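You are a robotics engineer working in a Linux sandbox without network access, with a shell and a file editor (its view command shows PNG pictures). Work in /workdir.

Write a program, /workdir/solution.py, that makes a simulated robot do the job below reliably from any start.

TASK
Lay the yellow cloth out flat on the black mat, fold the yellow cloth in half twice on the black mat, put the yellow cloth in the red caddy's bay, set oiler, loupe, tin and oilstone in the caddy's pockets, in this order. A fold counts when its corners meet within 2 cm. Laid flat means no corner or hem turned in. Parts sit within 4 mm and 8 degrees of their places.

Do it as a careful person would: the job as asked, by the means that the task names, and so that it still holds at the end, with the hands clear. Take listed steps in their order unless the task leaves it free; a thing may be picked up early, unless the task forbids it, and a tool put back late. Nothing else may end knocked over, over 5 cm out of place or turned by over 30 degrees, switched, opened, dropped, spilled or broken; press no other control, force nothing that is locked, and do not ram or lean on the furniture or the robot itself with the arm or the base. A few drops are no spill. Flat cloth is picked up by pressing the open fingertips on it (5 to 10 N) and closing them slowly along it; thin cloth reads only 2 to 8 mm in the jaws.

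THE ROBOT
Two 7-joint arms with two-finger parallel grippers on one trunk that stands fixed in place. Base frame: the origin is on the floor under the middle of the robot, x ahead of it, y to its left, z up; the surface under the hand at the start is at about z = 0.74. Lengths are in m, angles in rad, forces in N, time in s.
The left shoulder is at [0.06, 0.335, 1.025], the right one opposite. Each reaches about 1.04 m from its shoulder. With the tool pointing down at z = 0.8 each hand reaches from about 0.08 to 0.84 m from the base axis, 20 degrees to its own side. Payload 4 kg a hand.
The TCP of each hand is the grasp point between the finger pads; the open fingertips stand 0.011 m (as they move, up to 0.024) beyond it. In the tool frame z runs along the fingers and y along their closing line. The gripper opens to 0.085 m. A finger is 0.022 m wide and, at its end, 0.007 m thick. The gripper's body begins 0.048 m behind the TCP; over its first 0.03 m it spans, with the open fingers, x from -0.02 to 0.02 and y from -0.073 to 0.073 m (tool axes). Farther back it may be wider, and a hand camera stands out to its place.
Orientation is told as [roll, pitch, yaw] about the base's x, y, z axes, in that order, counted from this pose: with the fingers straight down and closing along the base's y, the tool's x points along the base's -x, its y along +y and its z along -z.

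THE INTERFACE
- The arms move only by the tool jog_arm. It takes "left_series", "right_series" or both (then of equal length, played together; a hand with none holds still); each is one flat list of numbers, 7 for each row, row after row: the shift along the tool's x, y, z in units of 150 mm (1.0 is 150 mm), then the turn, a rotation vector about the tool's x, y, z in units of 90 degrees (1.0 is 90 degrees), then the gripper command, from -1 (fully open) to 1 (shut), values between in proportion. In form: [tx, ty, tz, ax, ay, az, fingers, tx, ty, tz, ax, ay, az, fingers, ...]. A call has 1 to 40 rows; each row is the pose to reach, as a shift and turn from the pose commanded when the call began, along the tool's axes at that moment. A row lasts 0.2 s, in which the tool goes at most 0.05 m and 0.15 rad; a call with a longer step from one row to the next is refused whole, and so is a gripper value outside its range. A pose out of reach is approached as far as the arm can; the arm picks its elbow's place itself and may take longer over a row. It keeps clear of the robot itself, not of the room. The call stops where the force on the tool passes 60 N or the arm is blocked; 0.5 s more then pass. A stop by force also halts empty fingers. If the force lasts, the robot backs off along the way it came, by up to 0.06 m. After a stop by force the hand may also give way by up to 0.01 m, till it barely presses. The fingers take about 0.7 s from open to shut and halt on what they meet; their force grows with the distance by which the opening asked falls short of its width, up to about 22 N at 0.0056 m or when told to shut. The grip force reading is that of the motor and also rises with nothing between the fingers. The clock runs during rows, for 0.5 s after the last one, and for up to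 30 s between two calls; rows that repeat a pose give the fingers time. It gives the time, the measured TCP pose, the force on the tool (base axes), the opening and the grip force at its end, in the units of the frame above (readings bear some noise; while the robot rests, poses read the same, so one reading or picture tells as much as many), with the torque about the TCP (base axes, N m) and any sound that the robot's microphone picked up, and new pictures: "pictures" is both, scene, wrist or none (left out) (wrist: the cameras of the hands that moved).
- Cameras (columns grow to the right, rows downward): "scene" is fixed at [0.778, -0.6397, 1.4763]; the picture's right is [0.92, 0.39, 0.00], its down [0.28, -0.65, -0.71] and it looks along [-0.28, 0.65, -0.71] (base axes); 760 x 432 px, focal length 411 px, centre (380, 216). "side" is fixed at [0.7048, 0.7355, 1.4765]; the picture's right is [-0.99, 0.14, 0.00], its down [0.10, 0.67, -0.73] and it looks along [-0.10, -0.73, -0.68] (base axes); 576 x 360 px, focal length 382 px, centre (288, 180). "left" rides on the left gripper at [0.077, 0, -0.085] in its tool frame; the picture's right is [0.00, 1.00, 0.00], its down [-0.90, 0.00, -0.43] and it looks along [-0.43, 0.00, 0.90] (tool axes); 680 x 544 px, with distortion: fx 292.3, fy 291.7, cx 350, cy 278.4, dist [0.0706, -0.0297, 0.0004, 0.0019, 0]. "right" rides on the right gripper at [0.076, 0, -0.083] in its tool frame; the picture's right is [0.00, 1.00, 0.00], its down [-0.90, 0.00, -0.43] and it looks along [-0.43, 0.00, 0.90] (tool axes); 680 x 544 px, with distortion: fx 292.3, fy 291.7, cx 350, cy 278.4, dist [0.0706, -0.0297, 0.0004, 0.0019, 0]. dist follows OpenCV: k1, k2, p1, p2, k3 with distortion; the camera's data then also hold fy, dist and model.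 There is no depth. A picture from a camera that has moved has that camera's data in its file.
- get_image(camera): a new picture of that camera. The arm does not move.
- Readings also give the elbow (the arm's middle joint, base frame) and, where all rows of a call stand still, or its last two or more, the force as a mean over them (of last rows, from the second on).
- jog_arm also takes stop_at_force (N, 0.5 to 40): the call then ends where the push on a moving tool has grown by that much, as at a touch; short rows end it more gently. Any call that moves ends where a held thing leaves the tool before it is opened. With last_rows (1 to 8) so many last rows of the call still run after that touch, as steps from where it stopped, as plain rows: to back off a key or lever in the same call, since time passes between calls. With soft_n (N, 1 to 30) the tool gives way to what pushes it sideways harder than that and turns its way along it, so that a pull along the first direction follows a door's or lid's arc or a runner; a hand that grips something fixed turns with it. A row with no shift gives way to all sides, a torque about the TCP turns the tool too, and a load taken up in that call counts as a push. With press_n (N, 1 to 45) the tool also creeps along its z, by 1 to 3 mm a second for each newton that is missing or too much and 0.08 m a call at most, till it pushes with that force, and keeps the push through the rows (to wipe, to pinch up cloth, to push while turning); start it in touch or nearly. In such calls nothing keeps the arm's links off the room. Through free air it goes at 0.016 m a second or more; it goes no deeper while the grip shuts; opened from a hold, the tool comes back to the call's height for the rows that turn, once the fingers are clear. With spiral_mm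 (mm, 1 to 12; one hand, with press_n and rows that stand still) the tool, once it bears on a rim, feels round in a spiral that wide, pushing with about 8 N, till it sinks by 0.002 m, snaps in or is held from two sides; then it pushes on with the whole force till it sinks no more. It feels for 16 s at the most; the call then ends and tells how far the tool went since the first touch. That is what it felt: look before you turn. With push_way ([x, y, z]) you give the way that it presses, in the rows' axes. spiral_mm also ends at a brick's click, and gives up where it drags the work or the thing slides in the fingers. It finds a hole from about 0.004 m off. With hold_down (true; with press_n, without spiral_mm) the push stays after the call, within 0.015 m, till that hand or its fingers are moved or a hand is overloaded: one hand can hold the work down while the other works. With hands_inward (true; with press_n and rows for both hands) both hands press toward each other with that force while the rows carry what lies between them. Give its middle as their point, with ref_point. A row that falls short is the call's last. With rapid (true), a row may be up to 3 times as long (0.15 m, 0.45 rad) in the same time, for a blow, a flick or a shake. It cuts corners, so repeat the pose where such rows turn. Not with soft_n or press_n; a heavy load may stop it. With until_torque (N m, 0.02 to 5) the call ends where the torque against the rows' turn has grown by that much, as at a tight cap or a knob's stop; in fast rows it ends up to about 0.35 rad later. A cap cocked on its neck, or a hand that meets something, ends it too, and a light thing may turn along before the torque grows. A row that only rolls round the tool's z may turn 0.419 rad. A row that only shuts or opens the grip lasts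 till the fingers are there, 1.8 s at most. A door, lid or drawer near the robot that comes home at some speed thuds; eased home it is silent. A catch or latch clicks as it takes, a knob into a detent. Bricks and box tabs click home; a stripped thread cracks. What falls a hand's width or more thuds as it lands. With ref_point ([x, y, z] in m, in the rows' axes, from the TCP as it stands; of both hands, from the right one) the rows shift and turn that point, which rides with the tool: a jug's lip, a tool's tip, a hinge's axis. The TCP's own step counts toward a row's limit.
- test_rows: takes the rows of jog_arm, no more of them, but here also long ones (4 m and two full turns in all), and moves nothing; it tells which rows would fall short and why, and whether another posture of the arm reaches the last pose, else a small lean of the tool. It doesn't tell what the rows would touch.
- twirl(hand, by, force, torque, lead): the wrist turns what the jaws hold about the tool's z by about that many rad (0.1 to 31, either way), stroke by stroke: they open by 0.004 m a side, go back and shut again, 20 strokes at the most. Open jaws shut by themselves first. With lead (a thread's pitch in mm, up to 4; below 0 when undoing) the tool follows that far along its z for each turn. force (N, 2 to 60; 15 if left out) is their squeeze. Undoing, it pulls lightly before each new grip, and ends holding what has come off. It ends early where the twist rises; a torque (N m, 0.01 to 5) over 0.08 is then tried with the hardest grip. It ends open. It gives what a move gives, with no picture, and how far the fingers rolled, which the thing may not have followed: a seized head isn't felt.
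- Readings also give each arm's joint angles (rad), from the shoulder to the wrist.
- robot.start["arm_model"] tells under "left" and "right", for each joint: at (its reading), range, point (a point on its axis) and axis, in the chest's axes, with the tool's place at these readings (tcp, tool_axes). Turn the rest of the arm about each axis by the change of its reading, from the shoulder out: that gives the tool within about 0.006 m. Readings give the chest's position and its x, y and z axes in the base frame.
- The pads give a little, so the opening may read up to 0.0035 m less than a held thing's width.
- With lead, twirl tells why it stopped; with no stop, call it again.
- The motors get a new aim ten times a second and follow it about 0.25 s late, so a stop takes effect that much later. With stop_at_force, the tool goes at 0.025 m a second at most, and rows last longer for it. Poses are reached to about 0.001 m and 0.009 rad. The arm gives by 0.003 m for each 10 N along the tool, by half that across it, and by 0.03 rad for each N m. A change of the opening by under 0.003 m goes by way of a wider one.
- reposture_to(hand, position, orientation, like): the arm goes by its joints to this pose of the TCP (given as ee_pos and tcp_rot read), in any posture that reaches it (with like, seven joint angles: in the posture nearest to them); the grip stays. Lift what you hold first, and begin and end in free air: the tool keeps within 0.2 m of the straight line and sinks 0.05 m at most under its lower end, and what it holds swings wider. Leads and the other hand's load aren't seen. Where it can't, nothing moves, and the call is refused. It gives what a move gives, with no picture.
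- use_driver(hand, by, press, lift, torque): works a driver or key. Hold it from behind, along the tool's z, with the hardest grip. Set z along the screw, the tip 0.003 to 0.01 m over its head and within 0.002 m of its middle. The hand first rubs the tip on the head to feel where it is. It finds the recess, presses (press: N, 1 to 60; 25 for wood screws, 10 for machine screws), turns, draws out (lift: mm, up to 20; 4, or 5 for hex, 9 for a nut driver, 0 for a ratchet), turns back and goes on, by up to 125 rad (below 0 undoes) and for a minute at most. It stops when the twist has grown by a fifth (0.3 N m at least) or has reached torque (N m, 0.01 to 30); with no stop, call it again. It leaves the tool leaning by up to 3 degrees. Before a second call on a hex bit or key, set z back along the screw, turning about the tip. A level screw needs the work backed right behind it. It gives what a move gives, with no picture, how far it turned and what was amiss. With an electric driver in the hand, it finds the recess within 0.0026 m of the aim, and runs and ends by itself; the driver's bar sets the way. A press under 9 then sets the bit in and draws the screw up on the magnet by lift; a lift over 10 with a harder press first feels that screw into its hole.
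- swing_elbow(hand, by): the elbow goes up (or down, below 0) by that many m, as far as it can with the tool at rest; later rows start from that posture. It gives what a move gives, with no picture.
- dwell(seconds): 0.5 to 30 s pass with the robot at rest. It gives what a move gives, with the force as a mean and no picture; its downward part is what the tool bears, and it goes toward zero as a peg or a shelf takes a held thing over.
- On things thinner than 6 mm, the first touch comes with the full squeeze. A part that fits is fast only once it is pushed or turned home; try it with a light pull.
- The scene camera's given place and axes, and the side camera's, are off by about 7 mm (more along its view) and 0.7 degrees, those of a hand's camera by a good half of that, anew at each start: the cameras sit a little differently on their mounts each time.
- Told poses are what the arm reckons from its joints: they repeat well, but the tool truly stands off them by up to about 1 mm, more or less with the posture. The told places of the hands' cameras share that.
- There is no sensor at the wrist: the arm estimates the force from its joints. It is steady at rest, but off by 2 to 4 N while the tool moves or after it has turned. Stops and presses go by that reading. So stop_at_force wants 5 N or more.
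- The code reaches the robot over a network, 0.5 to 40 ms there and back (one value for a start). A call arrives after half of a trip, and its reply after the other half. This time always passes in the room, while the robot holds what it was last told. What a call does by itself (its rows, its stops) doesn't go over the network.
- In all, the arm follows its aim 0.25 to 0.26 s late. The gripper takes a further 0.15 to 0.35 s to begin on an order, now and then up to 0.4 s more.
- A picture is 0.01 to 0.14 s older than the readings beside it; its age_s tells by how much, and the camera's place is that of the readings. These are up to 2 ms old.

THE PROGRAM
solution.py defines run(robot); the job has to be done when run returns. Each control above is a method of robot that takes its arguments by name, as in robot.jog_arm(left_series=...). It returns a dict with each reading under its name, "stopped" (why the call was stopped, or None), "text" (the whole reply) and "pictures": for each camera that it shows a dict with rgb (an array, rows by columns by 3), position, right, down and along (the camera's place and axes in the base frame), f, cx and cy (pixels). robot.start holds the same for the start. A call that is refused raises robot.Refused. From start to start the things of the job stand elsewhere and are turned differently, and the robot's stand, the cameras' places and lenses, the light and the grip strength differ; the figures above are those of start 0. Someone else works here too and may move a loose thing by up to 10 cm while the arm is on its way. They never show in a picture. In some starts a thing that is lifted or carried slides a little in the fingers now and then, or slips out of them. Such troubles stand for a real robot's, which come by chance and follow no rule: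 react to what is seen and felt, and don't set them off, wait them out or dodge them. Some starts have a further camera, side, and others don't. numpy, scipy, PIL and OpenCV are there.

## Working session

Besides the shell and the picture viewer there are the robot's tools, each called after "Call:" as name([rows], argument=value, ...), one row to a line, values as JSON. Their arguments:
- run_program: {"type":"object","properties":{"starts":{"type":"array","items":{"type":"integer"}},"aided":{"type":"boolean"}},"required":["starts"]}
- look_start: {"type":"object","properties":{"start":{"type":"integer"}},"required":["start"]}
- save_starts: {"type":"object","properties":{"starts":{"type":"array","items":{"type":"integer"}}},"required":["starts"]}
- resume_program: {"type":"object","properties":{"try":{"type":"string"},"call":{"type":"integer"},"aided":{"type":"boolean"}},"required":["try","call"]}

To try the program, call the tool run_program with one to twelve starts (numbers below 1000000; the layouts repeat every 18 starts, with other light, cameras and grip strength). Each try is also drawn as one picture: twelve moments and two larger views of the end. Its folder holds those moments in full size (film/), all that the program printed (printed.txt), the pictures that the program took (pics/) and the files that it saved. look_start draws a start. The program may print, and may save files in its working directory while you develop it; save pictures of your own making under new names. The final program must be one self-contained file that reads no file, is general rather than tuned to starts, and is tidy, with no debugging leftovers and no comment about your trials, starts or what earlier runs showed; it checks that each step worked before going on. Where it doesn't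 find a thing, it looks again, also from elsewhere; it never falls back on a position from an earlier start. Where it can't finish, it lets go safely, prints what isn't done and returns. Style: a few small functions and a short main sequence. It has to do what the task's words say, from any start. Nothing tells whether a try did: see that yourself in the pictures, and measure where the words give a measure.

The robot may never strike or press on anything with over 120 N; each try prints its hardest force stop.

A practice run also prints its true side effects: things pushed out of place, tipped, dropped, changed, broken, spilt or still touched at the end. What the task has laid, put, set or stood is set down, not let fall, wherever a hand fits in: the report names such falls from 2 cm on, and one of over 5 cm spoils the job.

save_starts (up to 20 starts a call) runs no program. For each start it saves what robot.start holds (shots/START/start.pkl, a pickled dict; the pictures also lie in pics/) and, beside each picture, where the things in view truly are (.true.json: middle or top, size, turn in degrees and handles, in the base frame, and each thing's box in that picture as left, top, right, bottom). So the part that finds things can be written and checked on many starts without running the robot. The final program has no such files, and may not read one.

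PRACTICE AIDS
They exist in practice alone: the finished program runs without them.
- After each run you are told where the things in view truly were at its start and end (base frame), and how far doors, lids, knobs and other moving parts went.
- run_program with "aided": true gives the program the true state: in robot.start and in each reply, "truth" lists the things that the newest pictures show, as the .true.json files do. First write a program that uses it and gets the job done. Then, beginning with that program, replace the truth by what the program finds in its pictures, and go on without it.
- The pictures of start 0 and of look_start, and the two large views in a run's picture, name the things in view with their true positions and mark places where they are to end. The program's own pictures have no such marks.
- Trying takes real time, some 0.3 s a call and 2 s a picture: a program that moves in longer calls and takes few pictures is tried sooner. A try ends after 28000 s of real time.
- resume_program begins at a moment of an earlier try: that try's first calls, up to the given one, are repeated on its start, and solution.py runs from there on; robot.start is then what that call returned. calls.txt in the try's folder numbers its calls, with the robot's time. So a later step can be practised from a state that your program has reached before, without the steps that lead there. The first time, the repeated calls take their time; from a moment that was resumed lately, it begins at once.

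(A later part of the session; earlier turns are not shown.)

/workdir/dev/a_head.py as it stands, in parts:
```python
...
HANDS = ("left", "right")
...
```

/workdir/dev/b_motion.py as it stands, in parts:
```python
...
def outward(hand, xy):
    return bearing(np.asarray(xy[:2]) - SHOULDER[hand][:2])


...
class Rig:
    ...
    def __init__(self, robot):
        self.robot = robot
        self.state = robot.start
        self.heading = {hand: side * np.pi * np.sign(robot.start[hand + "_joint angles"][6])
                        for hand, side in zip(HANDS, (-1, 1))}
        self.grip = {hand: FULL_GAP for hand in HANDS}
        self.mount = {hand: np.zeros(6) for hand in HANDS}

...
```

```bash
cd /workdir && cat dev/dbg.py dev/e4.py dev/fake.py dev/mont.py summ.py
```

```text
import time as _time, pickle as _pickle
_T0 = _time.time(); TRUTH = {}; _N = [0, 0]
def dbg(*a):
    with open("log.txt", "a") as f: print(*a, file=f)
def dbg_truth(reply):
    _N[0] += 1
    for t in reply.get("truth") or []: TRUTH[t["name"]] = t
def dbg_call(rig, rows, first, options):
    s = rig.state; dbg_truth(s)
    out = f"  #{_N[0]} t={s['time']:.1f} real={_time.time()-_T0:.0f} {options or ''}"
    for h, poses in rows.items():
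        goal = poses[first:first + 40][-1]; p = rig.pose(h)
        miss = np.linalg.norm(goal[:3] - p[:3])
        out += f" | {h[0]} {np.round(p[:6], 3).tolist()} gap={s[h+'_finger_gap']} F={s[h+'_ft_force']}"
        if miss > 0.006 and not options: out += f" MISS {miss:.3f} q={s[h+'_joint angles']}"
    extra = [l for l in s["text"].split("\n") if not l.startswith(("left", "right", "chest", "time"))]
    dbg(out, *extra)
def dbg_cloth(tag, view, mat, outline=None, marks=()):
    plan = Plan(mat[:2] - [0.03, 0], 0.27, MAT_Z, 0.00125)
    im = np.ascontiguousarray(view.sample(plan.points).astype(np.uint8)[..., ::-1])
    px = lambda p: tuple(int(round(v)) for v in (np.asarray(p[:2]) - plan.origin) / plan.step)
    c = TRUTH.get("yellow cloth")
    if c:
        for k, col in zip(c["own_corners"], ((0, 0, 255), (0, 255, 0), (255, 0, 255), (255, 255, 0))): cv2.circle(im, px(k), 4, col, 1)
        dbg("CLOTH", tag, c["own_corners"], c["lies_open"], c["top_z"], {k: v for k, v in c.items() if k not in ("own_corners", "lies_open", "top_z", "name", "box", "corners", "centre")})
    for m in marks: cv2.drawMarker(im, px(m), (255, 60, 0), cv2.MARKER_CROSS, 9, 1)
    im = np.ascontiguousarray(im.transpose(1, 0, 2)[::-1, ::-1])
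    cv2.putText(im, f"{tag} #{_N[0]}" + (f" a={area(outline)/CLOTH_SIDE**2:.3f}" if outline is not None else ""), (4, im.shape[0] - 6), 0, 0.55, (255, 255, 255), 1)
    _N[1] += 1
    cv2.imwrite(f"d{_N[1]:02d}.jpg", im)
    _pickle.dump(dict(tag=tag, call=_N[0], outline=outline, mat=mat, truth=c, marks=marks), open(f"d{_N[1]:02d}.pkl", "wb"))

def true_obstacles():
    out = []
    for n, r in (("black loupe", .024), ("small oiler", .024), ("marking blue tin", .03), ("orange oilstone", .04)):
        if n in TRUTH:
            c = TRUTH[n]["centre"]
            out += [[c[0], c[1], z, r] for z in ((0.76, 0.8, 0.84) if "oiler" in n else (c[2],))]
    return np.array(out)
def run(robot):
    rig = Rig(robot); dbg_truth(robot.start); _N[0] = 0
    mat = calibrate(rig, find_mat(rig))
    dbg("mat", mat, TRUTH["black mat"])
    look(rig, "right", mat[:2] + [-0.05, -0.36], 0.5)
    heap = np.array(TRUTH["yellow cloth"]["centre"][:2])
    hand = nearest_hand(mat)
    for k in range(3):
        view = look(rig, hand, heap, 0.45)
        o = cloth_outline(view, heap, TABLE_Z + 0.003)
        obstacles = true_obstacles()
        for tip in sorted(tips_of(o, np.pi), key=lambda t: t.angle)[k:]:
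            poses = {hand: pinch_pose(hand, tip.spot, TABLE_Z, bearing(tip.inward))}
            if feasible([poses], obstacles + [0, 0, 0, 0.01]): break
        dbg_cloth("heap", view, np.r_[heap, 0], o, [tip.spot])
        if pinch(rig, poses): break
        let_go(rig, [hand])
    held = trail(rig, mat, hand)
    for k in range(5):
        o = look_at_cloth(rig, mat)
        held = spread_once(rig, mat, o, held, true_obstacles())
    o = look_at_cloth(rig, mat); dbg_cloth(*LAST)
# kinematic stand-in for the robot, to catch slips in the code before a real try
import pickle,glob,json,numpy as np
from scipy.spatial.transform import Rotation as R_
class Fake:
    class Refused(Exception): pass
    def __init__(s,n):
        s.start=pickle.load(open(f'/workdir/shots/{n}/start.pkl','rb'))
        s.start['truth']=[t for f in glob.glob(f'/workdir/shots/{n}/pics/*.true.json') for t in json.load(open(f))['things']]
        s.st=dict(s.start)
    def jog_arm(s,**k):
        s.st=dict(s.st); D=np.diag([-1.,1,-1])
        for h in ('left','right'):
            if h+'_series' in k:
                rows=np.array(k[h+'_series']).reshape(-1,7); assert len(rows)<=40
                pr=np.vstack([np.zeros(7),rows])
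                assert np.linalg.norm(np.diff(pr[:,:3],axis=0),axis=1).max()*.15<=.05,'step'
                Rs=R_.from_rotvec(pr[:,3:6]*np.pi/2); assert (Rs[:-1].inv()*Rs[1:]).magnitude().max()<=.15,'turn'
                A=R_.from_euler('xyz',s.st[h+'_tcp_rot']).as_matrix()@D
                s.st[h+'_ee_pos']=list(s.st[h+'_ee_pos']+A@rows[-1,:3]*.15)
                s.st[h+'_tcp_rot']=list(R_.from_matrix(A@Rs[-1].as_matrix()@D).as_euler('xyz'))
                s.st[h+'_finger_gap']=max((1-rows[-1,6])/2*.085,.002)
        s.st['time']+=.2*len(rows)+.5
        return s.st
import sys,cv2,numpy as np,glob
# mont.py out cols width files...
out,cols,w=sys.argv[1],int(sys.argv[2]),int(sys.argv[3])
ims=[]
for f in sys.argv[4:]:
    im=cv2.imread(f)
    if im is None: continue
    s=w/im.shape[1]
    im=cv2.resize(im,(w,int(im.shape[0]*s)),interpolation=cv2.INTER_AREA if s<1 else cv2.INTER_CUBIC)
    lab=f.replace('runs/','').replace('/pics','').replace('.png','').replace('.jpg','').replace('start','s')
    cv2.putText(im,lab,(4,14),0,0.45,(0,255,0),1)
    ims.append(im)
H=max(i.shape[0] for i in ims)
ims=[np.pad(i,((0,H-i.shape[0]),(0,0),(0,0))) for i in ims]
while len(ims)%cols: ims.append(ims[0]*0)
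cv2.imwrite(out,np.vstack([np.hstack(ims[i:i+cols]) for i in range(0,len(ims),cols)]))
import json,glob,pickle,sys
for s in range(20):
    th={}
    for f in glob.glob(f'shots/{s}/pics/*.true.json'):
        for t in json.load(open(f))['things']: th[t['name']]=t
    d=pickle.load(open(f'shots/{s}/start.pkl','rb'))
    print('---',s,list(d['pictures']),d['left_ee_pos'],d['right_ee_pos'],d['chest position'], d['pictures']['scene']['position'])
    for n,t in th.items():
        if 'lead' in n or 'plug' in n: continue
        print('  ',n,t.get('centre',t.get('top')),t.get('size'),t.get('yaw'),t.get('tilt'),t.get('own_corners',''),t.get('lies_open',''),t.get('top_z',''))
```

```bash
cd /workdir && ls runs/005_start6 runs/005_start6/pics | head -80; cut -c1-330 runs/005_start6/log.txt | sed -n 1,200p | tail -n +20 | head -70
```

```text
runs/005_start6:
calls.txt
d01.jpg
d01.pkl
d02.jpg
d02.pkl
d03.jpg
d03.pkl
d04.jpg
d04.pkl
d05.jpg
d05.pkl
d06.jpg
d06.pkl
d07.jpg
d07.pkl
film
film.png
log.txt
pics
printed.txt
solution.py

runs/005_start6/pics:
000_left.json
000_left.png
000_right.json
000_right.png
000_scene.json
000_scene.png
000_side.json
000_side.png
005_left.json
005_left.png
008_left.json
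008_left.png
010_left.json
010_left.png
013_right.json
013_right.png
015_right.json
015_right.png
018_right.json
018_right.png
020_right.json
020_right.png
023_left.json
023_left.png
028_left.json
028_left.png
035_left.json
035_left.png
041_left.json
041_left.png
041_right.json
041_right.png
044_scene.json
044_scene.png
050_left.json
050_left.png
056_left.json
056_left.png
056_right.json
056_right.png
061_left.json
061_left.png
066_left.json
066_left.png
066_right.json
066_right.png
071_left.json
071_left.png
076_left.json
076_left.png
076_right.json
076_right.png
078_scene.json
078_scene.png
083_left.json
083_left.png
  #24 t=52.5 real=89  | l [0.847, 0.379, 0.774, 0.057, 0.26, 0.01] gap=0.0347 F=[-0.2, -5.5, 0.7]
  #25 t=53.6 real=91  | l [0.846, 0.378, 0.894, 0.058, 0.297, 0.017] gap=0.0347 F=[0.6, -5.2, 1.1]
  #26 t=55.8 real=92  | l [0.654, 0.253, 1.133, -0.135, 0.128, -0.017] gap=0.0851 F=[1.8, -6.4, 1.0] | r [0.448, -0.116, 0.997, 0.519, 0.001, -0.008] gap=0.0851 F=[-4.7, -0.4, 1.6]
PAIR 17.5 False [([0.846, 0.373], 2.27), ([0.703, 0.207], 1.8)] False
PAIR 17.65 False [([0.745, 0.406], 1.94), ([0.703, 0.207], 1.8)] True
CLOTH far 17.6 [[0.704, 0.207, 0.744], [0.741, 0.294, 0.744], [0.822, 0.378, 0.744], [0.711, 0.279, 0.753]] 0.3 0.779 {}
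  #28 t=59.7 real=96  | r [0.716, 0.22, 0.902, 0.92, 0.348, 0.436] gap=0.0353 F=[-4.5, -0.3, 0.5] | l [0.757, 0.387, 0.898, -0.972, 0.033, 0.003] gap=0.0353 F=[-0.1, -5.3, -0.7]
  #29 t=62.0 real=100  | l [0.758, 0.388, 0.772, -0.973, 0.005, -0.002] gap=0.0353 F=[1.3, -4.8, 0.9] | r [0.714, 0.222, 0.773, 0.914, 0.304, 0.401] gap=0.0353 F=[-4.7, -0.4, 0.6]
  #30 t=74.5 real=146 {'press_n': 7} | l [0.759, 0.388, 0.771, -0.968, 0.009, -0.005] gap=0.008 F=[0.6, -5.5, 6.7] | r [0.72, 0.226, 0.771, 0.916, 0.314, 0.406] gap=0.0024 F=[-4.7, -1.5, 6.8]
  #31 t=76.6 real=155 {'pictures': 'wrist'} | l [0.756, 0.388, 0.787, -0.968, -0.004, -0.0] gap=0.0035 F=[-0.6, -3.8, 0.1] | r [0.712, 0.222, 0.79, 0.923, 0.291, 0.39] gap=0.0024 F=[-3.8, -0.5, 1.1]
  #32 t=82.2 real=176 {'stop_at_force': 5} | l [0.766, 0.427, 0.788, -0.965, 0.009, 0.006] gap=0.0035 F=[0.9, -1.6, 0.9] | r [0.703, 0.183, 0.789, 0.923, 0.29, 0.391] gap=0.0024 F=[0.1, -0.3, 0.4]
TAUT 0.08 0.1719918893436548 0.2525111086665298 None
  #33 t=86.0 real=187 {'pictures': 'scene'} | l [0.624, 0.508, 1.068, -1.524, 0.007, 0.0] gap=0.0035 F=[1.0, -1.6, 1.3] | r [0.449, 0.33, 1.071, 0.376, 0.236, 0.396] gap=0.0024 F=[-1.1, 0.5, 0.8]
  #34 t=89.3 real=198  | l [0.813, 0.317, 0.772, -1.513, 0.138, 0.001] gap=0.0035 F=[1.9, -0.9, 2.8] | r [0.644, 0.148, 0.772, 0.368, 0.11, 0.093] gap=0.0021 F=[-1.1, 1.3, 3.6]
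  #35 t=90.7 real=201  | l [0.812, 0.317, 0.771, -1.513, 0.14, -0.001] gap=0.0347 F=[3.4, -1.6, 2.0] | r [0.643, 0.147, 0.771, 0.367, 0.102, 0.087] gap=0.0353 F=[-0.7, 0.3, -1.5]
  #36 t=92.5 real=203  | l [0.812, 0.317, 0.89, -1.512, 0.197, -0.005] gap=0.0347 F=[0.9, -1.4, 0.3] | r [0.643, 0.146, 0.891, 0.367, 0.17, 0.14] gap=0.0353 F=[-0.3, -1.0, -0.5]
  #37 t=95.7 real=206  | l [0.654, 0.253, 1.132, -0.143, 0.123, -0.016] gap=0.0851 F=[1.1, -0.5, -0.8] | r [0.45, -0.118, 1.0, 0.51, 0.0, 0.006] gap=0.0851 F=[-1.4, 0.1, 0.6]
PAIR 4.79 True [([0.583, 0.366], 1.69), ([0.616, 0.125], 1.44)] True
CLOTH hem 4.8 [[0.615, 0.124, 0.749], [0.576, 0.362, 0.744], [0.757, 0.388, 0.744], [0.743, 0.337, 0.756]] 0.57 0.777 {}
  #39 t=97.9 real=208  | r [0.634, 0.139, 0.897, 0.643, 0.134, 0.106] gap=0.0347 F=[-0.9, 0.1, 0.2] | l [0.594, 0.348, 0.898, -0.98, -0.005, 0.0] gap=0.0353 F=[1.2, -3.1, 2.6]
  #40 t=99.6 real=210  | l [0.596, 0.348, 0.772, -0.987, 0.001, -0.002] gap=0.0353 F=[2.0, -1.7, 1.0] | r [0.636, 0.139, 0.772, 0.637, 0.087, 0.061] gap=0.0347 F=[-1.1, 0.2, 0.0]
  #41 t=107.5 real=229 {'press_n': 7} | l [0.597, 0.348, 0.769, -0.983, 0.007, 0.001] gap=0.0 F=[2.2, -0.6, 7.7] | r [0.636, 0.142, 0.768, 0.643, 0.09, 0.067] gap=0.0024 F=[-2.9, -0.8, 7.1]
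  #42 t=109.0 real=234 {'pictures': 'wrist'} | l [0.593, 0.347, 0.789, -0.985, -0.005, -0.006] gap=0.0 F=[2.3, -1.7, 0.4] | r [0.635, 0.136, 0.787, 0.637, 0.074, 0.057] gap=0.0024 F=[-1.2, 0.1, -0.3]
  #43 t=110.4 real=236  | l [0.593, 0.347, 0.789, -0.985, -0.005, -0.006] gap=0.0347 F=[2.3, -1.8, 1.0] | r [0.635, 0.136, 0.788, 0.638, 0.08, 0.05] gap=0.0353 F=[-1.0, -0.1, 0.0]
  #44 t=112.3 real=237  | l [0.593, 0.346, 0.909, -0.985, -0.005, -0.006] gap=0.0347 F=[0.6, -1.2, 0.6] | r [0.635, 0.135, 0.907, 0.636, 0.139, 0.099] gap=0.0353 F=[-1.2, -1.2, -0.6]
  #45 t=115.1 real=239  | l [0.655, 0.253, 1.132, -0.137, 0.12, -0.011] gap=0.0851 F=[2.2, -0.6, -1.7] | r [0.451, -0.116, 1.001, 0.512, -0.001, -0.0] gap=0.0847 F=[0.1, 0.0, 0.0]
PAIR 3.32 True [([0.558, 0.353], 1.7), ([0.618, 0.11], 0.68)] True
CLOTH hem 3.3 [[0.616, 0.113, 0.76], [0.556, 0.355, 0.744], [0.751, 0.395, 0.744], [0.734, 0.34, 0.749]] 0.63 0.777 {}
  #47 t=118.2 real=243  | r [0.634, 0.125, 0.9, 0.786, 0.116, 0.109] gap=0.0357 F=[0.2, 0.6, -0.4] | l [0.574, 0.337, 0.899, -0.707, -0.002, -0.005] gap=0.0357 F=[0.3, -1.9, -0.1]
  #48 t=120.5 real=245  | l [0.574, 0.338, 0.772, -0.716, 0.0, 0.004] gap=0.0357 F=[0.4, -1.7, 1.1] | r [0.634, 0.128, 0.773, 0.793, 0.062, 0.057] gap=0.0353 F=[0.1, -0.6, -1.7]
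  #49 t=137.6 real=283 {'press_n': 7} | l [0.575, 0.337, 0.768, -0.72, 0.007, 0.008] gap=0.0 F=[1.5, -2.0, 5.9] | r [0.636, 0.129, 0.768, 0.793, 0.065, 0.066] gap=0.0024 F=[-0.1, 0.2, 7.2]
  #50 t=139.7 real=290 {'pictures': 'wrist'} | l [0.574, 0.34, 0.789, -0.713, -0.007, -0.001] gap=0.0 F=[1.6, -1.4, 0.7] | r [0.633, 0.125, 0.786, 0.793, 0.049, 0.047] gap=0.0024 F=[-1.3, 0.1, -2.1]
  #51 t=141.1 real=292  | l [0.574, 0.34, 0.789, -0.713, -0.007, -0.001] gap=0.0347 F=[1.7, -1.2, 0.7] | r [0.633, 0.125, 0.786, 0.793, 0.049, 0.047] gap=0.0353 F=[-1.7, 0.2, -2.3]
  #52 t=143.0 real=293  | l [0.573, 0.34, 0.909, -0.713, -0.007, -0.001] gap=0.0347 F=[2.0, -0.9, 0.8] | r [0.633, 0.124, 0.905, 0.793, 0.11, 0.095] gap=0.0353 F=[-0.2, -1.6, -0.2]
  #53 t=145.7 real=295  | l [0.656, 0.255, 1.134, -0.131, 0.12, -0.016] gap=0.0851 F=[0.5, -2.5, 1.8] | r [0.451, -0.116, 0.999, 0.515, 0.002, 0.003] gap=0.0851 F=[-0.7, 0.7, -0.1]
PAIR 4.25 True [([0.553, 0.35], 1.64), ([0.616, 0.105], 0.48)] True
CLOTH hem 4.3 [[0.618, 0.107, 0.768], [0.549, 0.349, 0.744], [0.75, 0.395, 0.744], [0.734, 0.339, 0.75]] 0.63 0.777 {}
  #55 t=148.8 real=299  | r [0.633, 0.119, 0.9, 0.724, 0.107, 0.092] gap=0.0353 F=[-0.2, -0.3, -0.2] | l [0.57, 0.335, 0.898, -0.669, -0.001, -0.007] gap=0.0357 F=[0.4, -0.5, 1.2]
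  #56 t=151.1 real=301  | l [0.57, 0.337, 0.772, -0.669, 0.002, 0.005] gap=0.0357 F=[0.2, -1.5, -0.9] | r [0.633, 0.12, 0.772, 0.728, 0.043, 0.041] gap=0.0353 F=[-0.7, -0.2, -0.2]
  #57 t=159.2 real=319 {'press_n': 7} | l [0.572, 0.336, 0.768, -0.672, 0.003, 0.0] gap=0.0021 F=[0.5, -1.4, 6.4] | r [0.635, 0.122, 0.768, 0.727, 0.052, 0.039] gap=0.0024 F=[-0.1, 0.0, 6.7]
  #58 t=160.7 real=329 {'pictures': 'wrist'} | l [0.569, 0.337, 0.789, -0.664, 0.0, 0.0] gap=0.0018 F=[1.5, -1.2, 0.3] | r [0.632, 0.119, 0.788, 0.735, 0.035, 0.041] gap=0.0024 F=[-0.4, 1.2, -1.8]
  #59 t=162.3 real=336 {'stop_at_force': 5} | l [0.569, 0.34, 0.789, -0.665, 0.001, -0.003] gap=0.0018 F=[1.8, -2.3, 0.8] | r [0.632, 0.117, 0.789, 0.739, 0.033, 0.047] gap=0.0024 F=[-1.4, 2.3, 1.5] stopped in row 5 (left hand): the force on the tool changed by as much as was asked; the commanded pose now lies on the row's line,
TAUT 0.04672544619443347 0.22645319604721853 0.23143960335258099 stopped in row 5 (left hand): the force on the tool changed by as much as was asked; the commanded pose now lies on the row's line, as far along as the tool got
  #60 t=166.0 real=352 {'pictures': 'scene'} | l [0.886, 0.328, 1.07, -0.954, 0.618, -0.003] gap=0.0018 F=[-1.1, -2.4, 1.0] | r [0.882, 0.096, 1.067, 0.456, 0.84, 0.425] gap=0.0024 F=[-0.5, 2.2, 2.6]
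  #61 t=169.6 real=361  | l [0.572, 0.333, 0.77, -0.945, 0.003, 0.007] gap=0.0018 F=[1.7, -0.6, 1.8] | r [0.57, 0.105, 0.771, 0.451, -0.003, 0.001] gap=0.0024 F=[-1.7, -0.1, 1.2]
  #62 t=170.9 real=364  | l [0.571, 0.333, 0.768, -0.944, -0.005, 0.004] gap=0.0357 F=[-0.1, 0.5, -0.3] | r [0.57, 0.105, 0.771, 0.451, -0.003, 0.001] gap=0.0353 F=[-1.2, -1.1, 1.3]
  #63 t=172.0 real=366  | l [0.57, 0.333, 0.889, -0.944, -0.002, 0.003] gap=0.0357 F=[-0.1, -0.7, -1.5] | r [0.57, 0.105, 0.891, 0.451, -0.003, 0.001] gap=0.0353 F=[-0.3, -1.3, 1.1]
  #64 t=174.1 real=367  | l [0.655, 0.253, 1.133, -0.138, 0.121, -0.017] gap=0.0851 F=[-0.5, -0.8, 0.8] | r [0.451, -0.118, 1.0, 0.513, -0.001, 0.002] gap=0.0851 F=[-0.4, -1.0, 1.4]
PAIR 1.06 True [([0.832, 0.347], 1.71), ([0.553, 0.345], 1.86)] False
PAIR 3.37 True [([0.545, 0.087], 0.39), ([0.833, 0.11], 1.79)] False
PAIR 3.64 True [([0.553, 0.345], 1.86), ([0.545, 0.087], 0.39)] True
CLOTH hem 3.6 [[0.547, 0.091, 0.765], [0.551, 0.348, 0.744], [0.832, 0.348, 0.747], [0.821, 0.13, 0.744]] 0.86 0.769 {}
  #66 t=176.5 real=370  | r [0.561, 0.101, 0.897, 0.634, -0.003, -0.005] gap=0.0357 F=[-0.5, -0.8, -0.1] | l [0.57, 0.334, 0.898, -0.615, -0.001, -0.002] gap=0.0353 F=[-0.3, -1.3, 1.2]
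  #67 t=178.1 real=372  | l [0.572, 0.333, 0.772, -0.623, 0.0, 0.004] gap=0.0353 F=[-0.1, -1.0, 1.5] | r [0.564, 0.1, 0.774, 0.634, 0.006, 0.001] gap=0.0357 F=[-0.6, 0.1, 1.7]
  #68 t=195.4 real=409 {'press_n': 7} | l [0.572, 0.332, 0.768, -0.624, 0.005, -0.001] gap=0.0 F=[-2.2, -2.9, 7.1] | r [0.563, 0.102, 0.767, 0.629, 0.003, 0.002] gap=0.0024 F=[-2.2, 0.0, 8.1]
  #69 t=196.7 real=414 {'pictures': 'wrist'} | l [0.57, 0.333, 0.79, -0.614, -0.007, 0.002] gap=0.0 F=[0.4, -1.2, -0.9] | r [0.563, 0.099, 0.79, 0.627, 0.004, 0.003] gap=0.0024 F=[-0.4, -1.0, 1.0]
  #70 t=198.1 real=416  | l [0.57, 0.333, 0.79, -0.614, -0.007, 0.002] gap=0.0347 F=[0.5, -1.2, -0.8] | r [0.563, 0.099, 0.79, 0.627, 0.003, 0.002] gap=0.0353 F=[-0.2, -0.8, 1.0]
  #71 t=200.0 real=418  | l [0.571, 0.332, 0.91, -0.614, -0.007, 0.002] gap=0.0347 F=[-0.6, 0.2, 1.0] | r [0.564, 0.098, 0.909, 0.627, 0.004, 0.003] gap=0.0353 F=[-0.1, -0.8, 1.7]
  #72 t=202.5 real=420  | l [0.654, 0.254, 1.133, -0.137, 0.122, -0.014] gap=0.0847 F=[0.1, -3.3, -0.4] | r [0.451, -0.115, 1.001, 0.515, -0.003, -0.004] gap=0.0851 F=[-0.7, -1.2, 1.1]
CLOTH  [[0.543, 0.095, 0.754], [0.541, 0.343, 0.744], [0.831, 0.348, 0.747], [0.82, 0.13, 0.744]] 0.86 0.772 {}
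```

```bash
cd /workdir && python3 - <<'E'
import json,glob
th={}
for f in glob.glob('shots/0/pics/*.true.json'):
    d=json.load(open(f))
    print(f,[k for k in d if k!='things'])
    for t in d['things']: th[t['name']]=t
for n,t in th.items():
    if 'lead' in n or 'plug' in n: continue
    print(t)
E
cat start0/pics/000_scene.json | head -50
```

```text
shots/0/pics/000_side.true.json ['time_s']
shots/0/pics/000_scene.true.json ['time_s']
shots/0/pics/000_right.true.json ['time_s']
shots/0/pics/000_left.true.json ['time_s']
{'name': 'yellow cloth', 'centre': [0.372, -0.053, 0.759], 'corners': [[0.335, 0.066, 0.755], [0.306, -0.125, 0.741], [0.431, -0.136, 0.764], [0.391, 0.084, 0.741]], 'top_z': 0.795, 'own_corners': [[0.306, -0.125, 0.741], [0.327, -0.022, 0.741], [0.391, 0.084, 0.741], [0.299, -0.117, 0.743]], 'lies_open': 0.28, 'box': [103, 83, 289, 210]}
{'name': 'black mat', 'top': [0.72, 0.195, 0.743], 'size': [0.396, 0.396], 'yaw': -90.0}
{'name': "red caddy's bay", 'top': [0.782, -0.16, 0.744], 'size': [0.232, 0.192], 'yaw': -90.0}
{'name': 'black loupe', 'centre': [0.501, -0.154, 0.76], 'size': [0.033, 0.033, 0.04], 'yaw': -86.0, 'tilt': 0, 'foot_top_z': [0.74, 0.78], 'box': [99, 241, 143, 271]}
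{'name': 'small oiler', 'centre': [0.541, -0.287, 0.799], 'size': [0.04, 0.04, 0.118], 'yaw': -167.0, 'tilt': 0, 'foot_top_z': [0.74, 0.858], 'box': [-16, 263, 65, 311]}
{'name': 'marking blue tin', 'centre': [0.41, -0.278, 0.756], 'size': [0.05, 0.05, 0.032], 'yaw': -1.0, 'tilt': 0, 'foot_top_z': [0.74, 0.772], 'box': [-15, 166, 36, 210]}
{'name': 'orange oilstone', 'centre': [0.432, -0.073, 0.752], 'size': [0.07, 0.025, 0.025], 'yaw': -144.0, 'tilt': 0, 'foot_top_z': [0.74, 0.765], 'box': [157, 196, 203, 233]}
{'name': 'red caddy', 'centre': [0.75, -0.16, 0.755], 'size': [0.24, 0.264, 0.03], 'yaw': -90.0, 'tilt': 0, 'foot_top_z': [0.74, 0.77], 'box': [67, 317, 250, 444]}
{"position": [0.778, -0.6397, 1.4763], "right": [0.9198, 0.3923, 0.0], "down": [0.2774, -0.6503, -0.7072], "along": [-0.2775, 0.6505, -0.707], "f": 410.7, "cx": 380.0, "cy": 216.0, "age_s": 0.082}
```

View /workdir/start0/pics/000_scene.png

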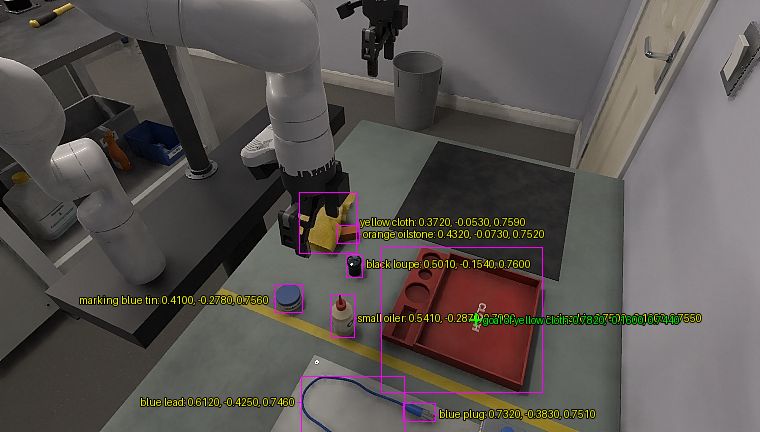

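```bash
cd /workdir && ls runs/005_start6/pics/*.png | tail -22 | xargs -n1 basename | tr '\n' ' '; python3 - <<'E'
import cv2,numpy as np
fs=['056_left','066_left','076_left','056_right','066_right','076_right']
ims=[cv2.imread(f'/workdir/runs/005_start6/pics/{f}.png')[200:500,200:500] for f in fs]
ims=[cv2.resize(i,(450,450),interpolation=cv2.INTER_CUBIC) for i in ims]
ds=[cv2.resize(cv2.imread(f'/workdir/runs/005_start6/d0{k}.jpg'),(450,450)) for k in (3,4,5)]
cv2.imwrite('/tmp/m.png',np.vstack([np.hstack(ds),np.hstack(ims[:3]),np.hstack(ims[3:])]))
E
```

```text
018_right.png 020_right.png 023_left.png 028_left.png 035_left.png 041_left.png 041_right.png 044_scene.png 050_left.png 056_left.png 056_right.png 061_left.png 066_left.png 066_right.png 071_left.png 076_left.png 076_right.png 078_scene.png 083_left.png 089_left.png 089_right.png 093_left.png 
```

View /tmp/m.png

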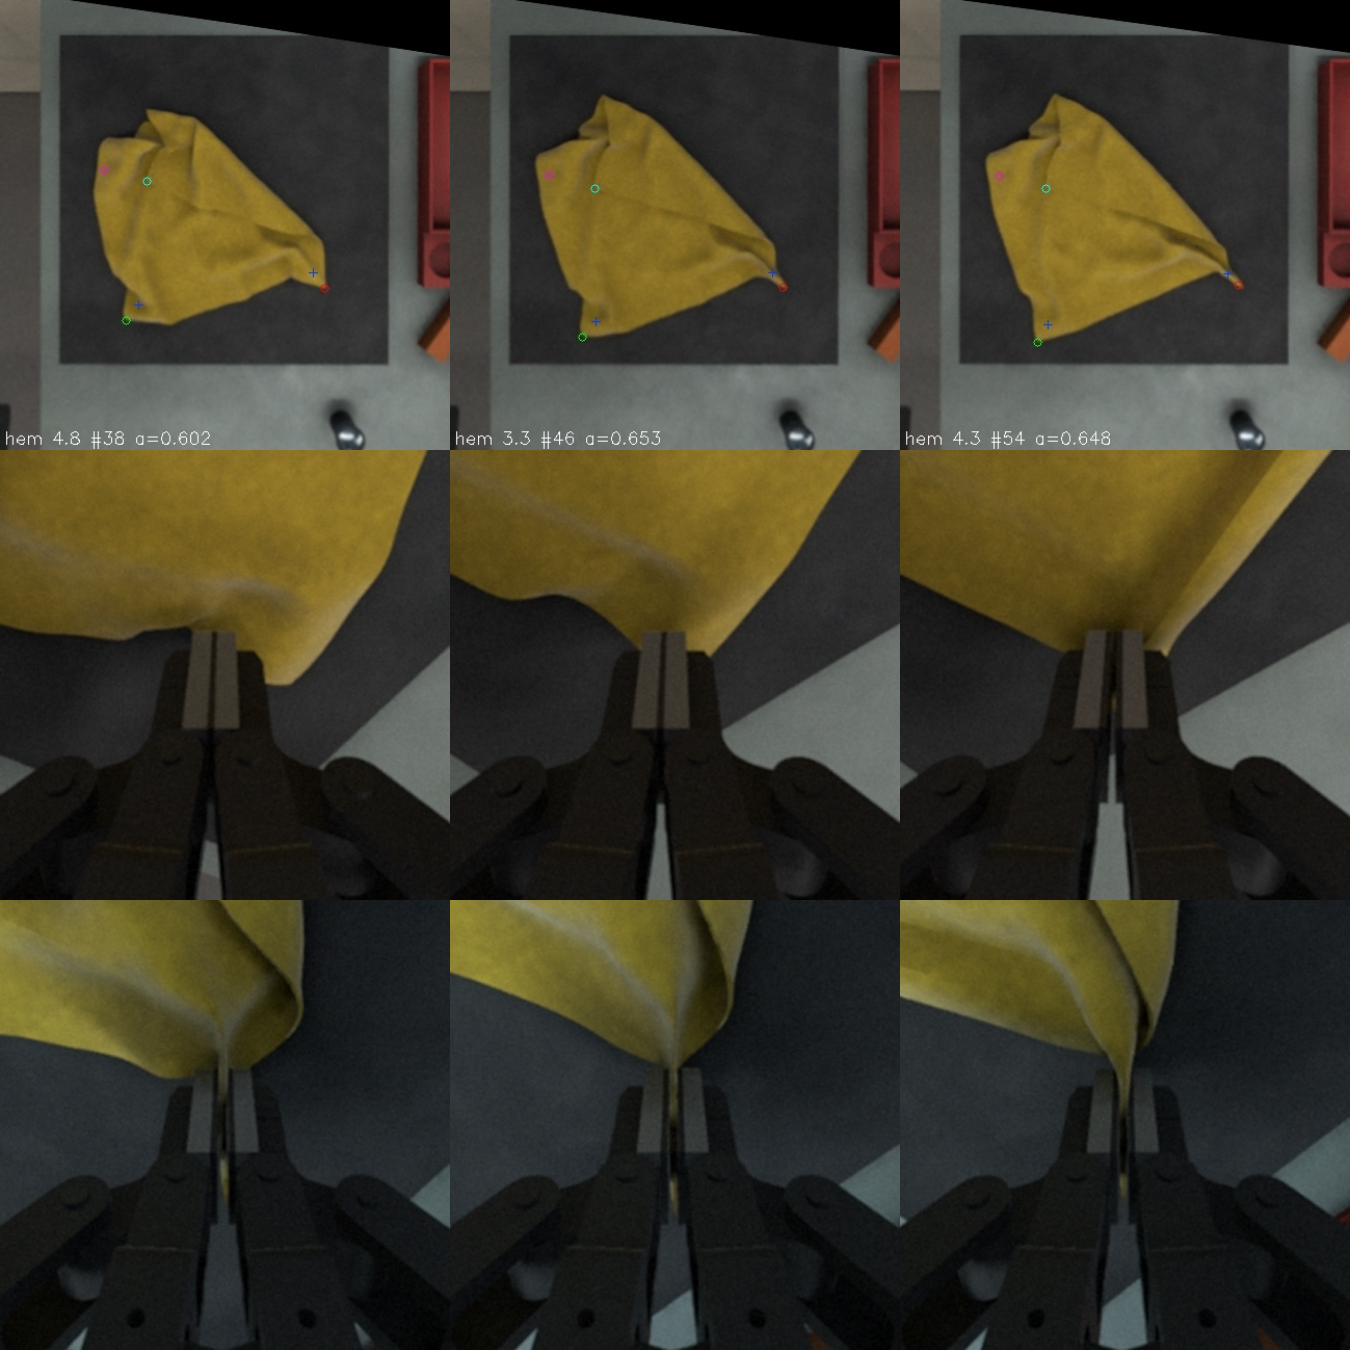

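```bash
cd /workdir && python3 dev/mont.py /tmp/m.png 4 430 runs/005_start8/d0[4-7].jpg runs/005_start12/d0[4-7].jpg runs/005_start0/d0[4-7].jpg; grep -h CLOTH runs/005_start8/log.txt | cut -c1-200; tail -5 runs/005_start8/calls.txt | cut -c1-200; grep -n "get_image" runs/005_start8/calls.txt | cut -c1-100
```

```text
CLOTH heap [[0.357, -0.255, 0.74], [0.36, -0.185, 0.741], [0.487, -0.177, 0.741], [0.448, -0.279, 0.756]] 0.28 0.795 {}
CLOTH far 14.7 [[0.62, -0.048, 0.744], [0.62, 0.126, 0.748], [0.765, 0.136, 0.749], [0.648, 0.04, 0.746]] 0.38 0.788 {}
CLOTH hem 1.2 [[0.587, -0.097, 0.745], [0.622, 0.156, 0.747], [0.739, 0.186, 0.747], [0.565, 0.167, 0.747]] 0.52 0.771 {}
CLOTH hem 0.5 [[0.578, -0.098, 0.746], [0.617, 0.153, 0.746], [0.733, 0.186, 0.745], [0.559, 0.17, 0.747]] 0.52 0.772 {}
CLOTH hem 1.1 [[0.492, -0.112, 0.744], [0.697, 0.036, 0.75], [0.767, 0.17, 0.744], [0.506, 0.163, 0.75]] 0.78 0.763 {}
CLOTH hem 0.2 [[0.538, 0.189, 0.746], [0.506, -0.087, 0.744], [0.793, -0.112, 0.747], [0.814, 0.136, 0.763]] 0.91 0.769 {}
CLOTH  [[0.808, 0.159, 0.748], [0.538, 0.158, 0.744], [0.545, -0.14, 0.748], [0.802, -0.129, 0.752]] 0.96 0.759 {}
75 184.8 s jog_arm
76 186.2 s jog_arm
77 188.1 s jog_arm
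78 191.9 s jog_arm
79 192.0 s get_image
4:4 9.2 s get_image
6:6 12.5 s get_image
8:8 15.8 s get_image
10:10 20.5 s get_image
12:12 23.7 s get_image
14:14 26.7 s get_image
16:16 31.2 s get_image
18:18 33.9 s get_image
27:27 55.4 s get_image
38:38 85.0 s get_image
46:46 106.7 s get_image
57:57 131.2 s get_image
68:68 159.1 s get_image
79:79 192.0 s get_image
```

View /tmp/m.png

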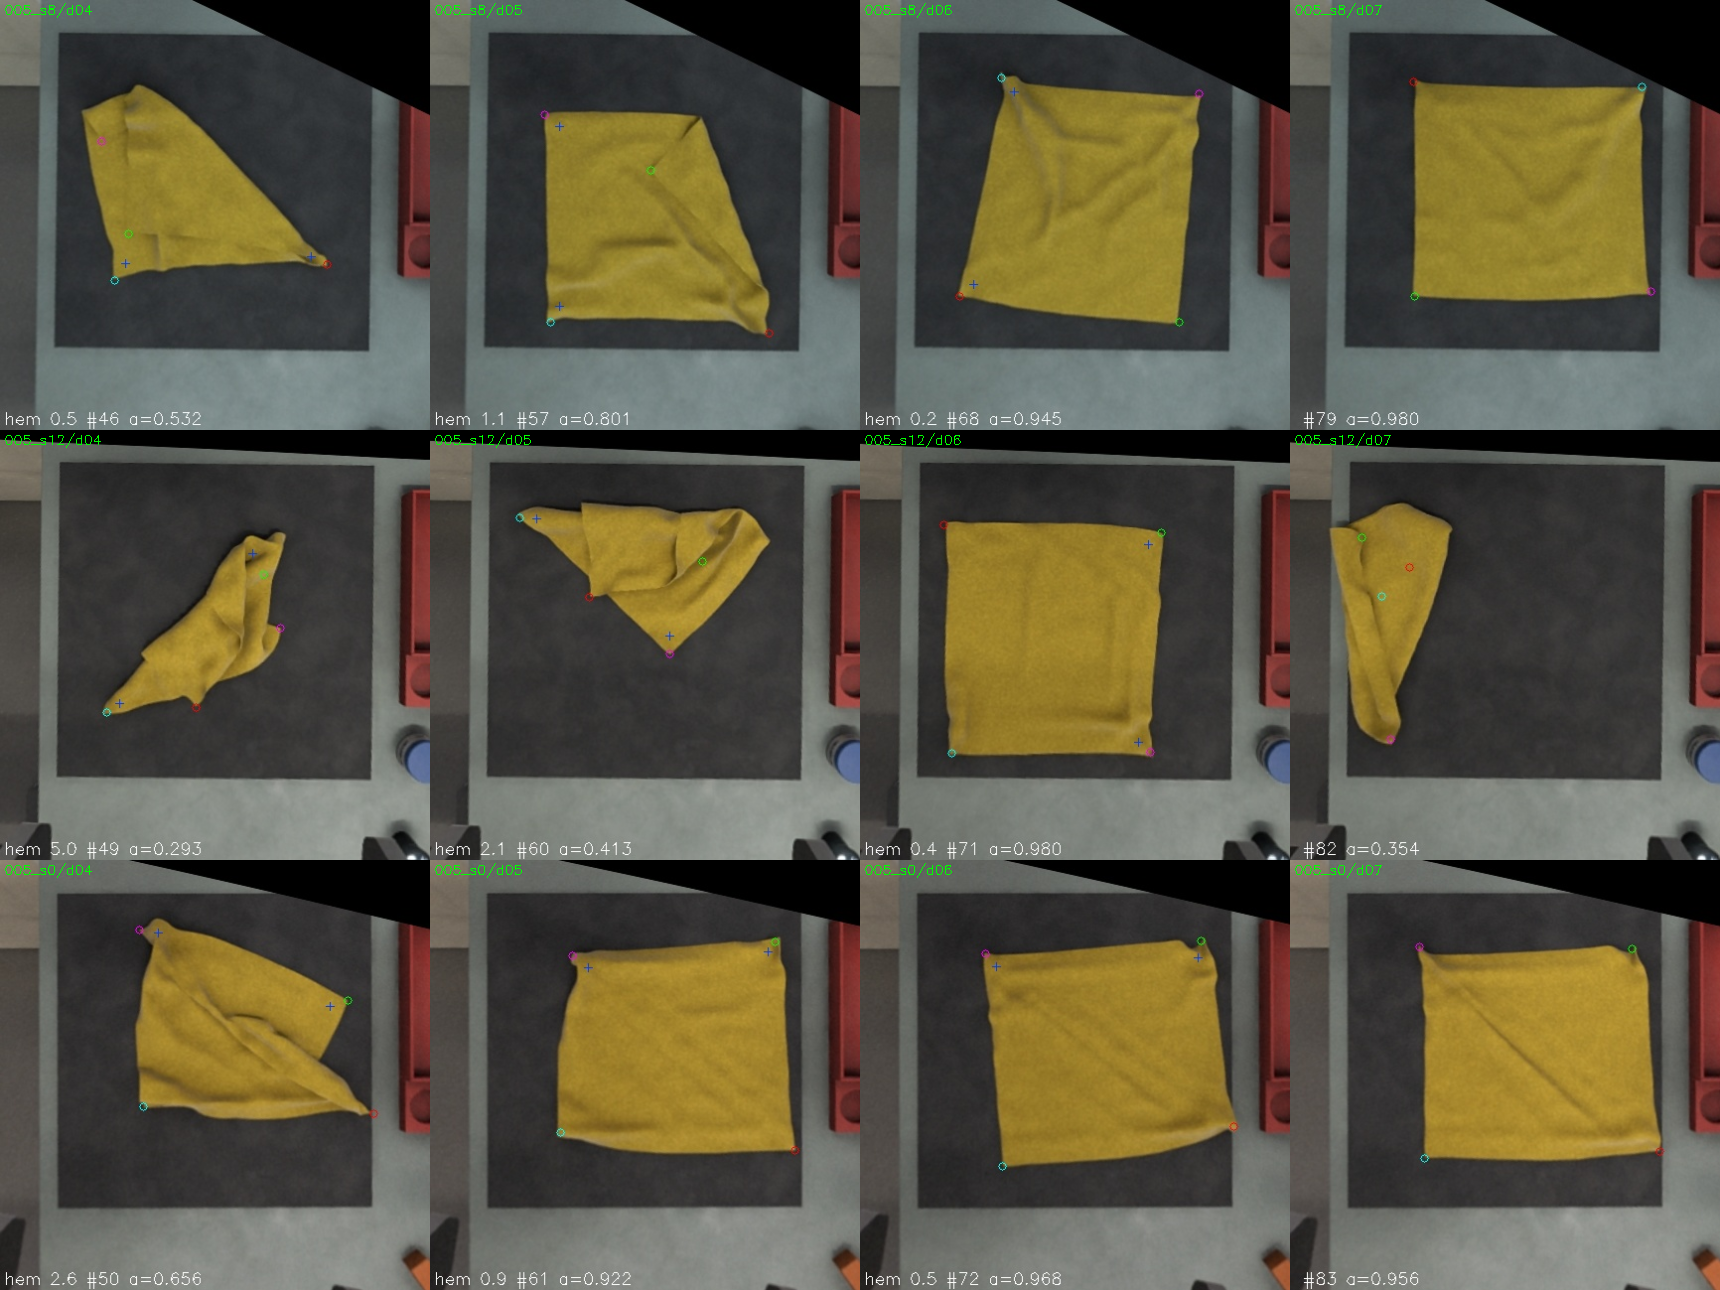

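```bash
cd /workdir && python3 - <<'E'
import pickle,glob,numpy as np,cv2
for f in sorted(glob.glob('runs/00[45]*/d*.pkl')):
    d=pickle.load(open(f,'rb')); t=d['truth']
    if not t or t['lies_open']<0.6: continue
    c=np.array(t['own_corners'])
    print(f,t['lies_open'],round(cv2.contourArea(np.float32(d['outline']))/t['lies_open'],4)**.5,np.linalg.norm(c-np.roll(c,-1,0),axis=1).round(3),np.linalg.norm(c[:2]-c[2:],axis=1).round(3))
E
```

```text
runs/004_start1/d05.pkl 0.75 0.286705423736629 [0.177 0.292 0.246 0.176] [0.281 0.327]
runs/004_start2/d05.pkl 0.8 0.286705423736629 [0.269 0.243 0.255 0.241] [0.371 0.341]
runs/004_start6/d05.pkl 0.68 0.2863564212655271 [0.233 0.161 0.195 0.257] [0.292 0.297]
runs/004_start8/d05.pkl 0.66 0.2821347195933177 [0.219 0.241 0.197 0.256] [0.35  0.295]
runs/005_start0/d04.pkl 0.64 0.2835489375751565 [0.146 0.277 0.223 0.29 ] [0.375 0.29 ]
runs/005_start0/d05.pkl 0.89 0.28495613697550015 [0.265 0.256 0.222 0.296] [0.373 0.361]
runs/005_start0/d06.pkl 0.92 0.2872281323269014 [0.238 0.273 0.269 0.295] [0.381 0.379]
runs/005_start0/d07.pkl 0.91 0.286879765755621 [0.258 0.268 0.266 0.297] [0.398 0.371]
runs/005_start12/d06.pkl 0.94 0.28583211855912904 [0.273 0.277 0.251 0.288] [0.388 0.383]
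runs/005_start13/d04.pkl 0.82 0.28478061731796284 [0.273 0.264 0.247 0.287] [0.392 0.365]
runs/005_start13/d05.pkl 0.81 0.28565713714171403 [0.267 0.274 0.25  0.288] [0.392 0.371]
runs/005_start13/d06.pkl 0.81 0.28390139133156783 [0.262 0.279 0.259 0.277] [0.39  0.371]
runs/005_start13/d07.pkl 0.9 0.28600699292150183 [0.258 0.252 0.277 0.286] [0.401 0.355]
runs/005_start3/d04.pkl 0.73 0.2824889378365107 [0.147 0.241 0.262 0.277] [0.353 0.288]
runs/005_start3/d05.pkl 0.78 0.28513154858766504 [0.186 0.264 0.276 0.285] [0.395 0.309]
runs/005_start3/d06.pkl 0.81 0.2826658805020514 [0.208 0.263 0.26  0.27 ] [0.39  0.313]
runs/005_start3/d07.pkl 0.83 0.2842534080710379 [0.22  0.243 0.259 0.254] [0.35  0.339]
runs/005_start6/d04.pkl 0.63 0.28513154858766504 [0.25  0.199 0.058 0.256] [0.313 0.179]
runs/005_start6/d05.pkl 0.63 0.28390139133156783 [0.253 0.206 0.059 0.26 ] [0.318 0.185]
runs/005_start6/d06.pkl 0.86 0.28513154858766504 [0.258 0.281 0.218 0.278] [0.384 0.347]
runs/005_start6/d07.pkl 0.86 0.2853068523537421 [0.248 0.29  0.218 0.279] [0.383 0.351]
runs/005_start8/d05.pkl 0.78 0.28372521918222215 [0.253 0.151 0.261 0.275] [0.394 0.229]
runs/005_start8/d06.pkl 0.91 0.2853068523537421 [0.278 0.288 0.249 0.282] [0.394 0.381]
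runs/005_start8/d07.pkl 0.96 0.2830194339616981 [0.27  0.298 0.257 0.288] [0.398 0.39 ]
runs/005_start9/d07.pkl 0.71 0.2882707061079915 [0.223 0.269 0.219 0.109] [0.197 0.33 ]
```

```bash
cd /workdir && grep -h "^mount\|^mat " runs/005_start8/log.txt runs/005_start12/log.txt | cut -c1-200; grep -h "press_n" runs/005_start8/log.txt -B1 | cut -c1-60 | head -30
python3 - <<'E'
import re
p='/workdir/dev/b_motion.py'; s=open(p).read()
s=s.replace('''        self.heading = {hand: side * np.pi * np.sign(robot.start[hand + "_joint angles"][6])
                        for hand, side in zip(HANDS, (-1, 1))}''','''        self.heading = {hand: outward(hand, robot.start[hand + "_ee_pos"]) + side * robot.start[hand + "_joint angles"][6]
                        for hand, side in zip(HANDS, (-1, 1))}''')
open(p,'w').write(s)
E
python3 - <<'E'
import pickle,numpy as np
for s in range(20):
    d=pickle.load(open(f'/workdir/shots/{s}/start.pkl','rb'))
    print(s,[ (round(np.arctan2(d[h+'_ee_pos'][1]-y,d[h+'_ee_pos'][0]-.06)+sd*d[h+'_joint angles'][6],2),d[h+'_joint angles'][6],d[h+'_tcp_rot'][2]) for h,y,sd in (('left',.335,-1),('right',-.335,1))])
E
```

```text
mount [-0.0064, 0.0001, -0.0002, -0.0038, -0.0004, 0.0059, 0.6697, 0.0455, -0.0139] 388 0.38
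mount [0.0032, -0.0111, 0.0289, 0.0051, 0.0016, 0.0023, 0.6709, 0.0438, -0.0258] 378 0.44
mat [ 0.67090463  0.04380306 -0.02576629] {'name': 'black mat', 'top': [0.67, 0.045, 0.743], 'size': [0.396, 0.396], 'yaw': -90.0}
mount [0.0018, -0.0015, 0.0006, 0.0003, 0.0002, 0.0044, 0.6708, -0.3535, 0.0012] 378 0.12
mount [0.0037, -0.0037, 0.0133, 0.0008, -0.0015, -0.0003, 0.6712, -0.3545, -0.0101] 415 0.04
mat [ 0.6711626  -0.35451861 -0.01014869] {'name': 'black mat', 'top': [0.67, -0.355, 0.743], 'size': [0.396, 0.396], 'yaw': -90.0}
  #20 t=38.0 real=41  | l [0.436, -0.146, 0.769, -0.915, -0.
  #21 t=41.4 real=53 {'press_n': 7} | l [0.437, -0.149, 0.76
--
  #29 t=60.6 real=100  | l [0.803, 0.165, 0.774, 0.661, 0.21
  #30 t=64.0 real=111 {'press_n': 7} | l [0.808, 0.167, 0.77
--
  #40 t=90.1 real=171  | l [0.585, 0.154, 0.771, -0.557, -0.
  #41 t=98.6 real=192 {'press_n': 7} | l [0.586, 0.154, 0.76
--
  #48 t=111.8 real=211  | l [0.58, 0.156, 0.772, -0.623, 0.0
  #49 t=116.0 real=220 {'press_n': 7} | l [0.582, 0.156, 0.7
--
  #59 t=136.9 real=263  | l [0.526, 0.152, 0.772, -0.791, 0.
  #60 t=140.7 real=272 {'press_n': 7} | l [0.529, 0.151, 0.7
--
  #70 t=165.4 real=324  | l [0.553, 0.171, 0.772, -1.025, 0.
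  #71 t=174.2 real=346 {'press_n': 7} | l [0.555, 0.17, 0.76
0 [(np.float64(-2.99), 2.566, 0.002), (np.float64(2.73), 2.601, 0.0)]
1 [(np.float64(-2.93), 2.482, 0.0), (np.float64(2.7), 2.618, 0.0)]
2 [(np.float64(-2.89), 2.505, 0.002), (np.float64(2.69), 2.48, 0.002)]
3 [(np.float64(-2.9), 2.442, 0.0), (np.float64(2.69), 2.468, 0.0)]
4 [(np.float64(-3.02), 2.656, 0.0), (np.float64(2.86), 2.498, 0.002)]
5 [(np.float64(-2.93), 2.456, 0.002), (np.float64(2.78), 2.494, 0.0)]
6 [(np.float64(-2.96), 2.796, 0.0), (np.float64(2.77), 2.484, 0.0)]
7 [(np.float64(-2.91), 2.587, 0.0), (np.float64(2.65), 2.608, -0.001)]
8 [(np.float64(-3.04), 2.466, 0.0), (np.float64(2.57), 2.442, 0.0)]
9 [(np.float64(-2.88), 2.471, 0.0), (np.float64(-2.6), -2.508, 0.0)]
10 [(np.float64(-2.99), 2.239, 0.003), (np.float64(-2.61), -2.48, 0.001)]
11 [(np.float64(-3.0), 2.569, 0.0), (np.float64(2.7), 2.492, 0.0)]
12 [(np.float64(-3.17), 2.286, 0.002), (np.float64(-2.96), -2.41, 0.0)]
13 [(np.float64(-2.64), 2.313, 0.002), (np.float64(2.65), 2.573, 0.0)]
14 [(np.float64(-2.87), 2.475, 0.0), (np.float64(2.8), 2.457, 0.0)]
15 [(np.float64(-2.83), 2.531, 0.0), (np.float64(2.81), 2.508, 0.0)]
16 [(np.float64(-3.02), 2.571, 0.0), (np.float64(2.94), 2.527, 0.003)]
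17 [(np.float64(-2.75), 2.473, 0.002), (np.float64(2.6), 2.623, 0.0)]
18 [(np.float64(-2.9), 2.606, 0.0), (np.float64(2.55), 2.374, 0.0)]
19 [(np.float64(-2.96), 2.457, 0.002), (np.float64(-2.78), -2.69, 0.0)]
```

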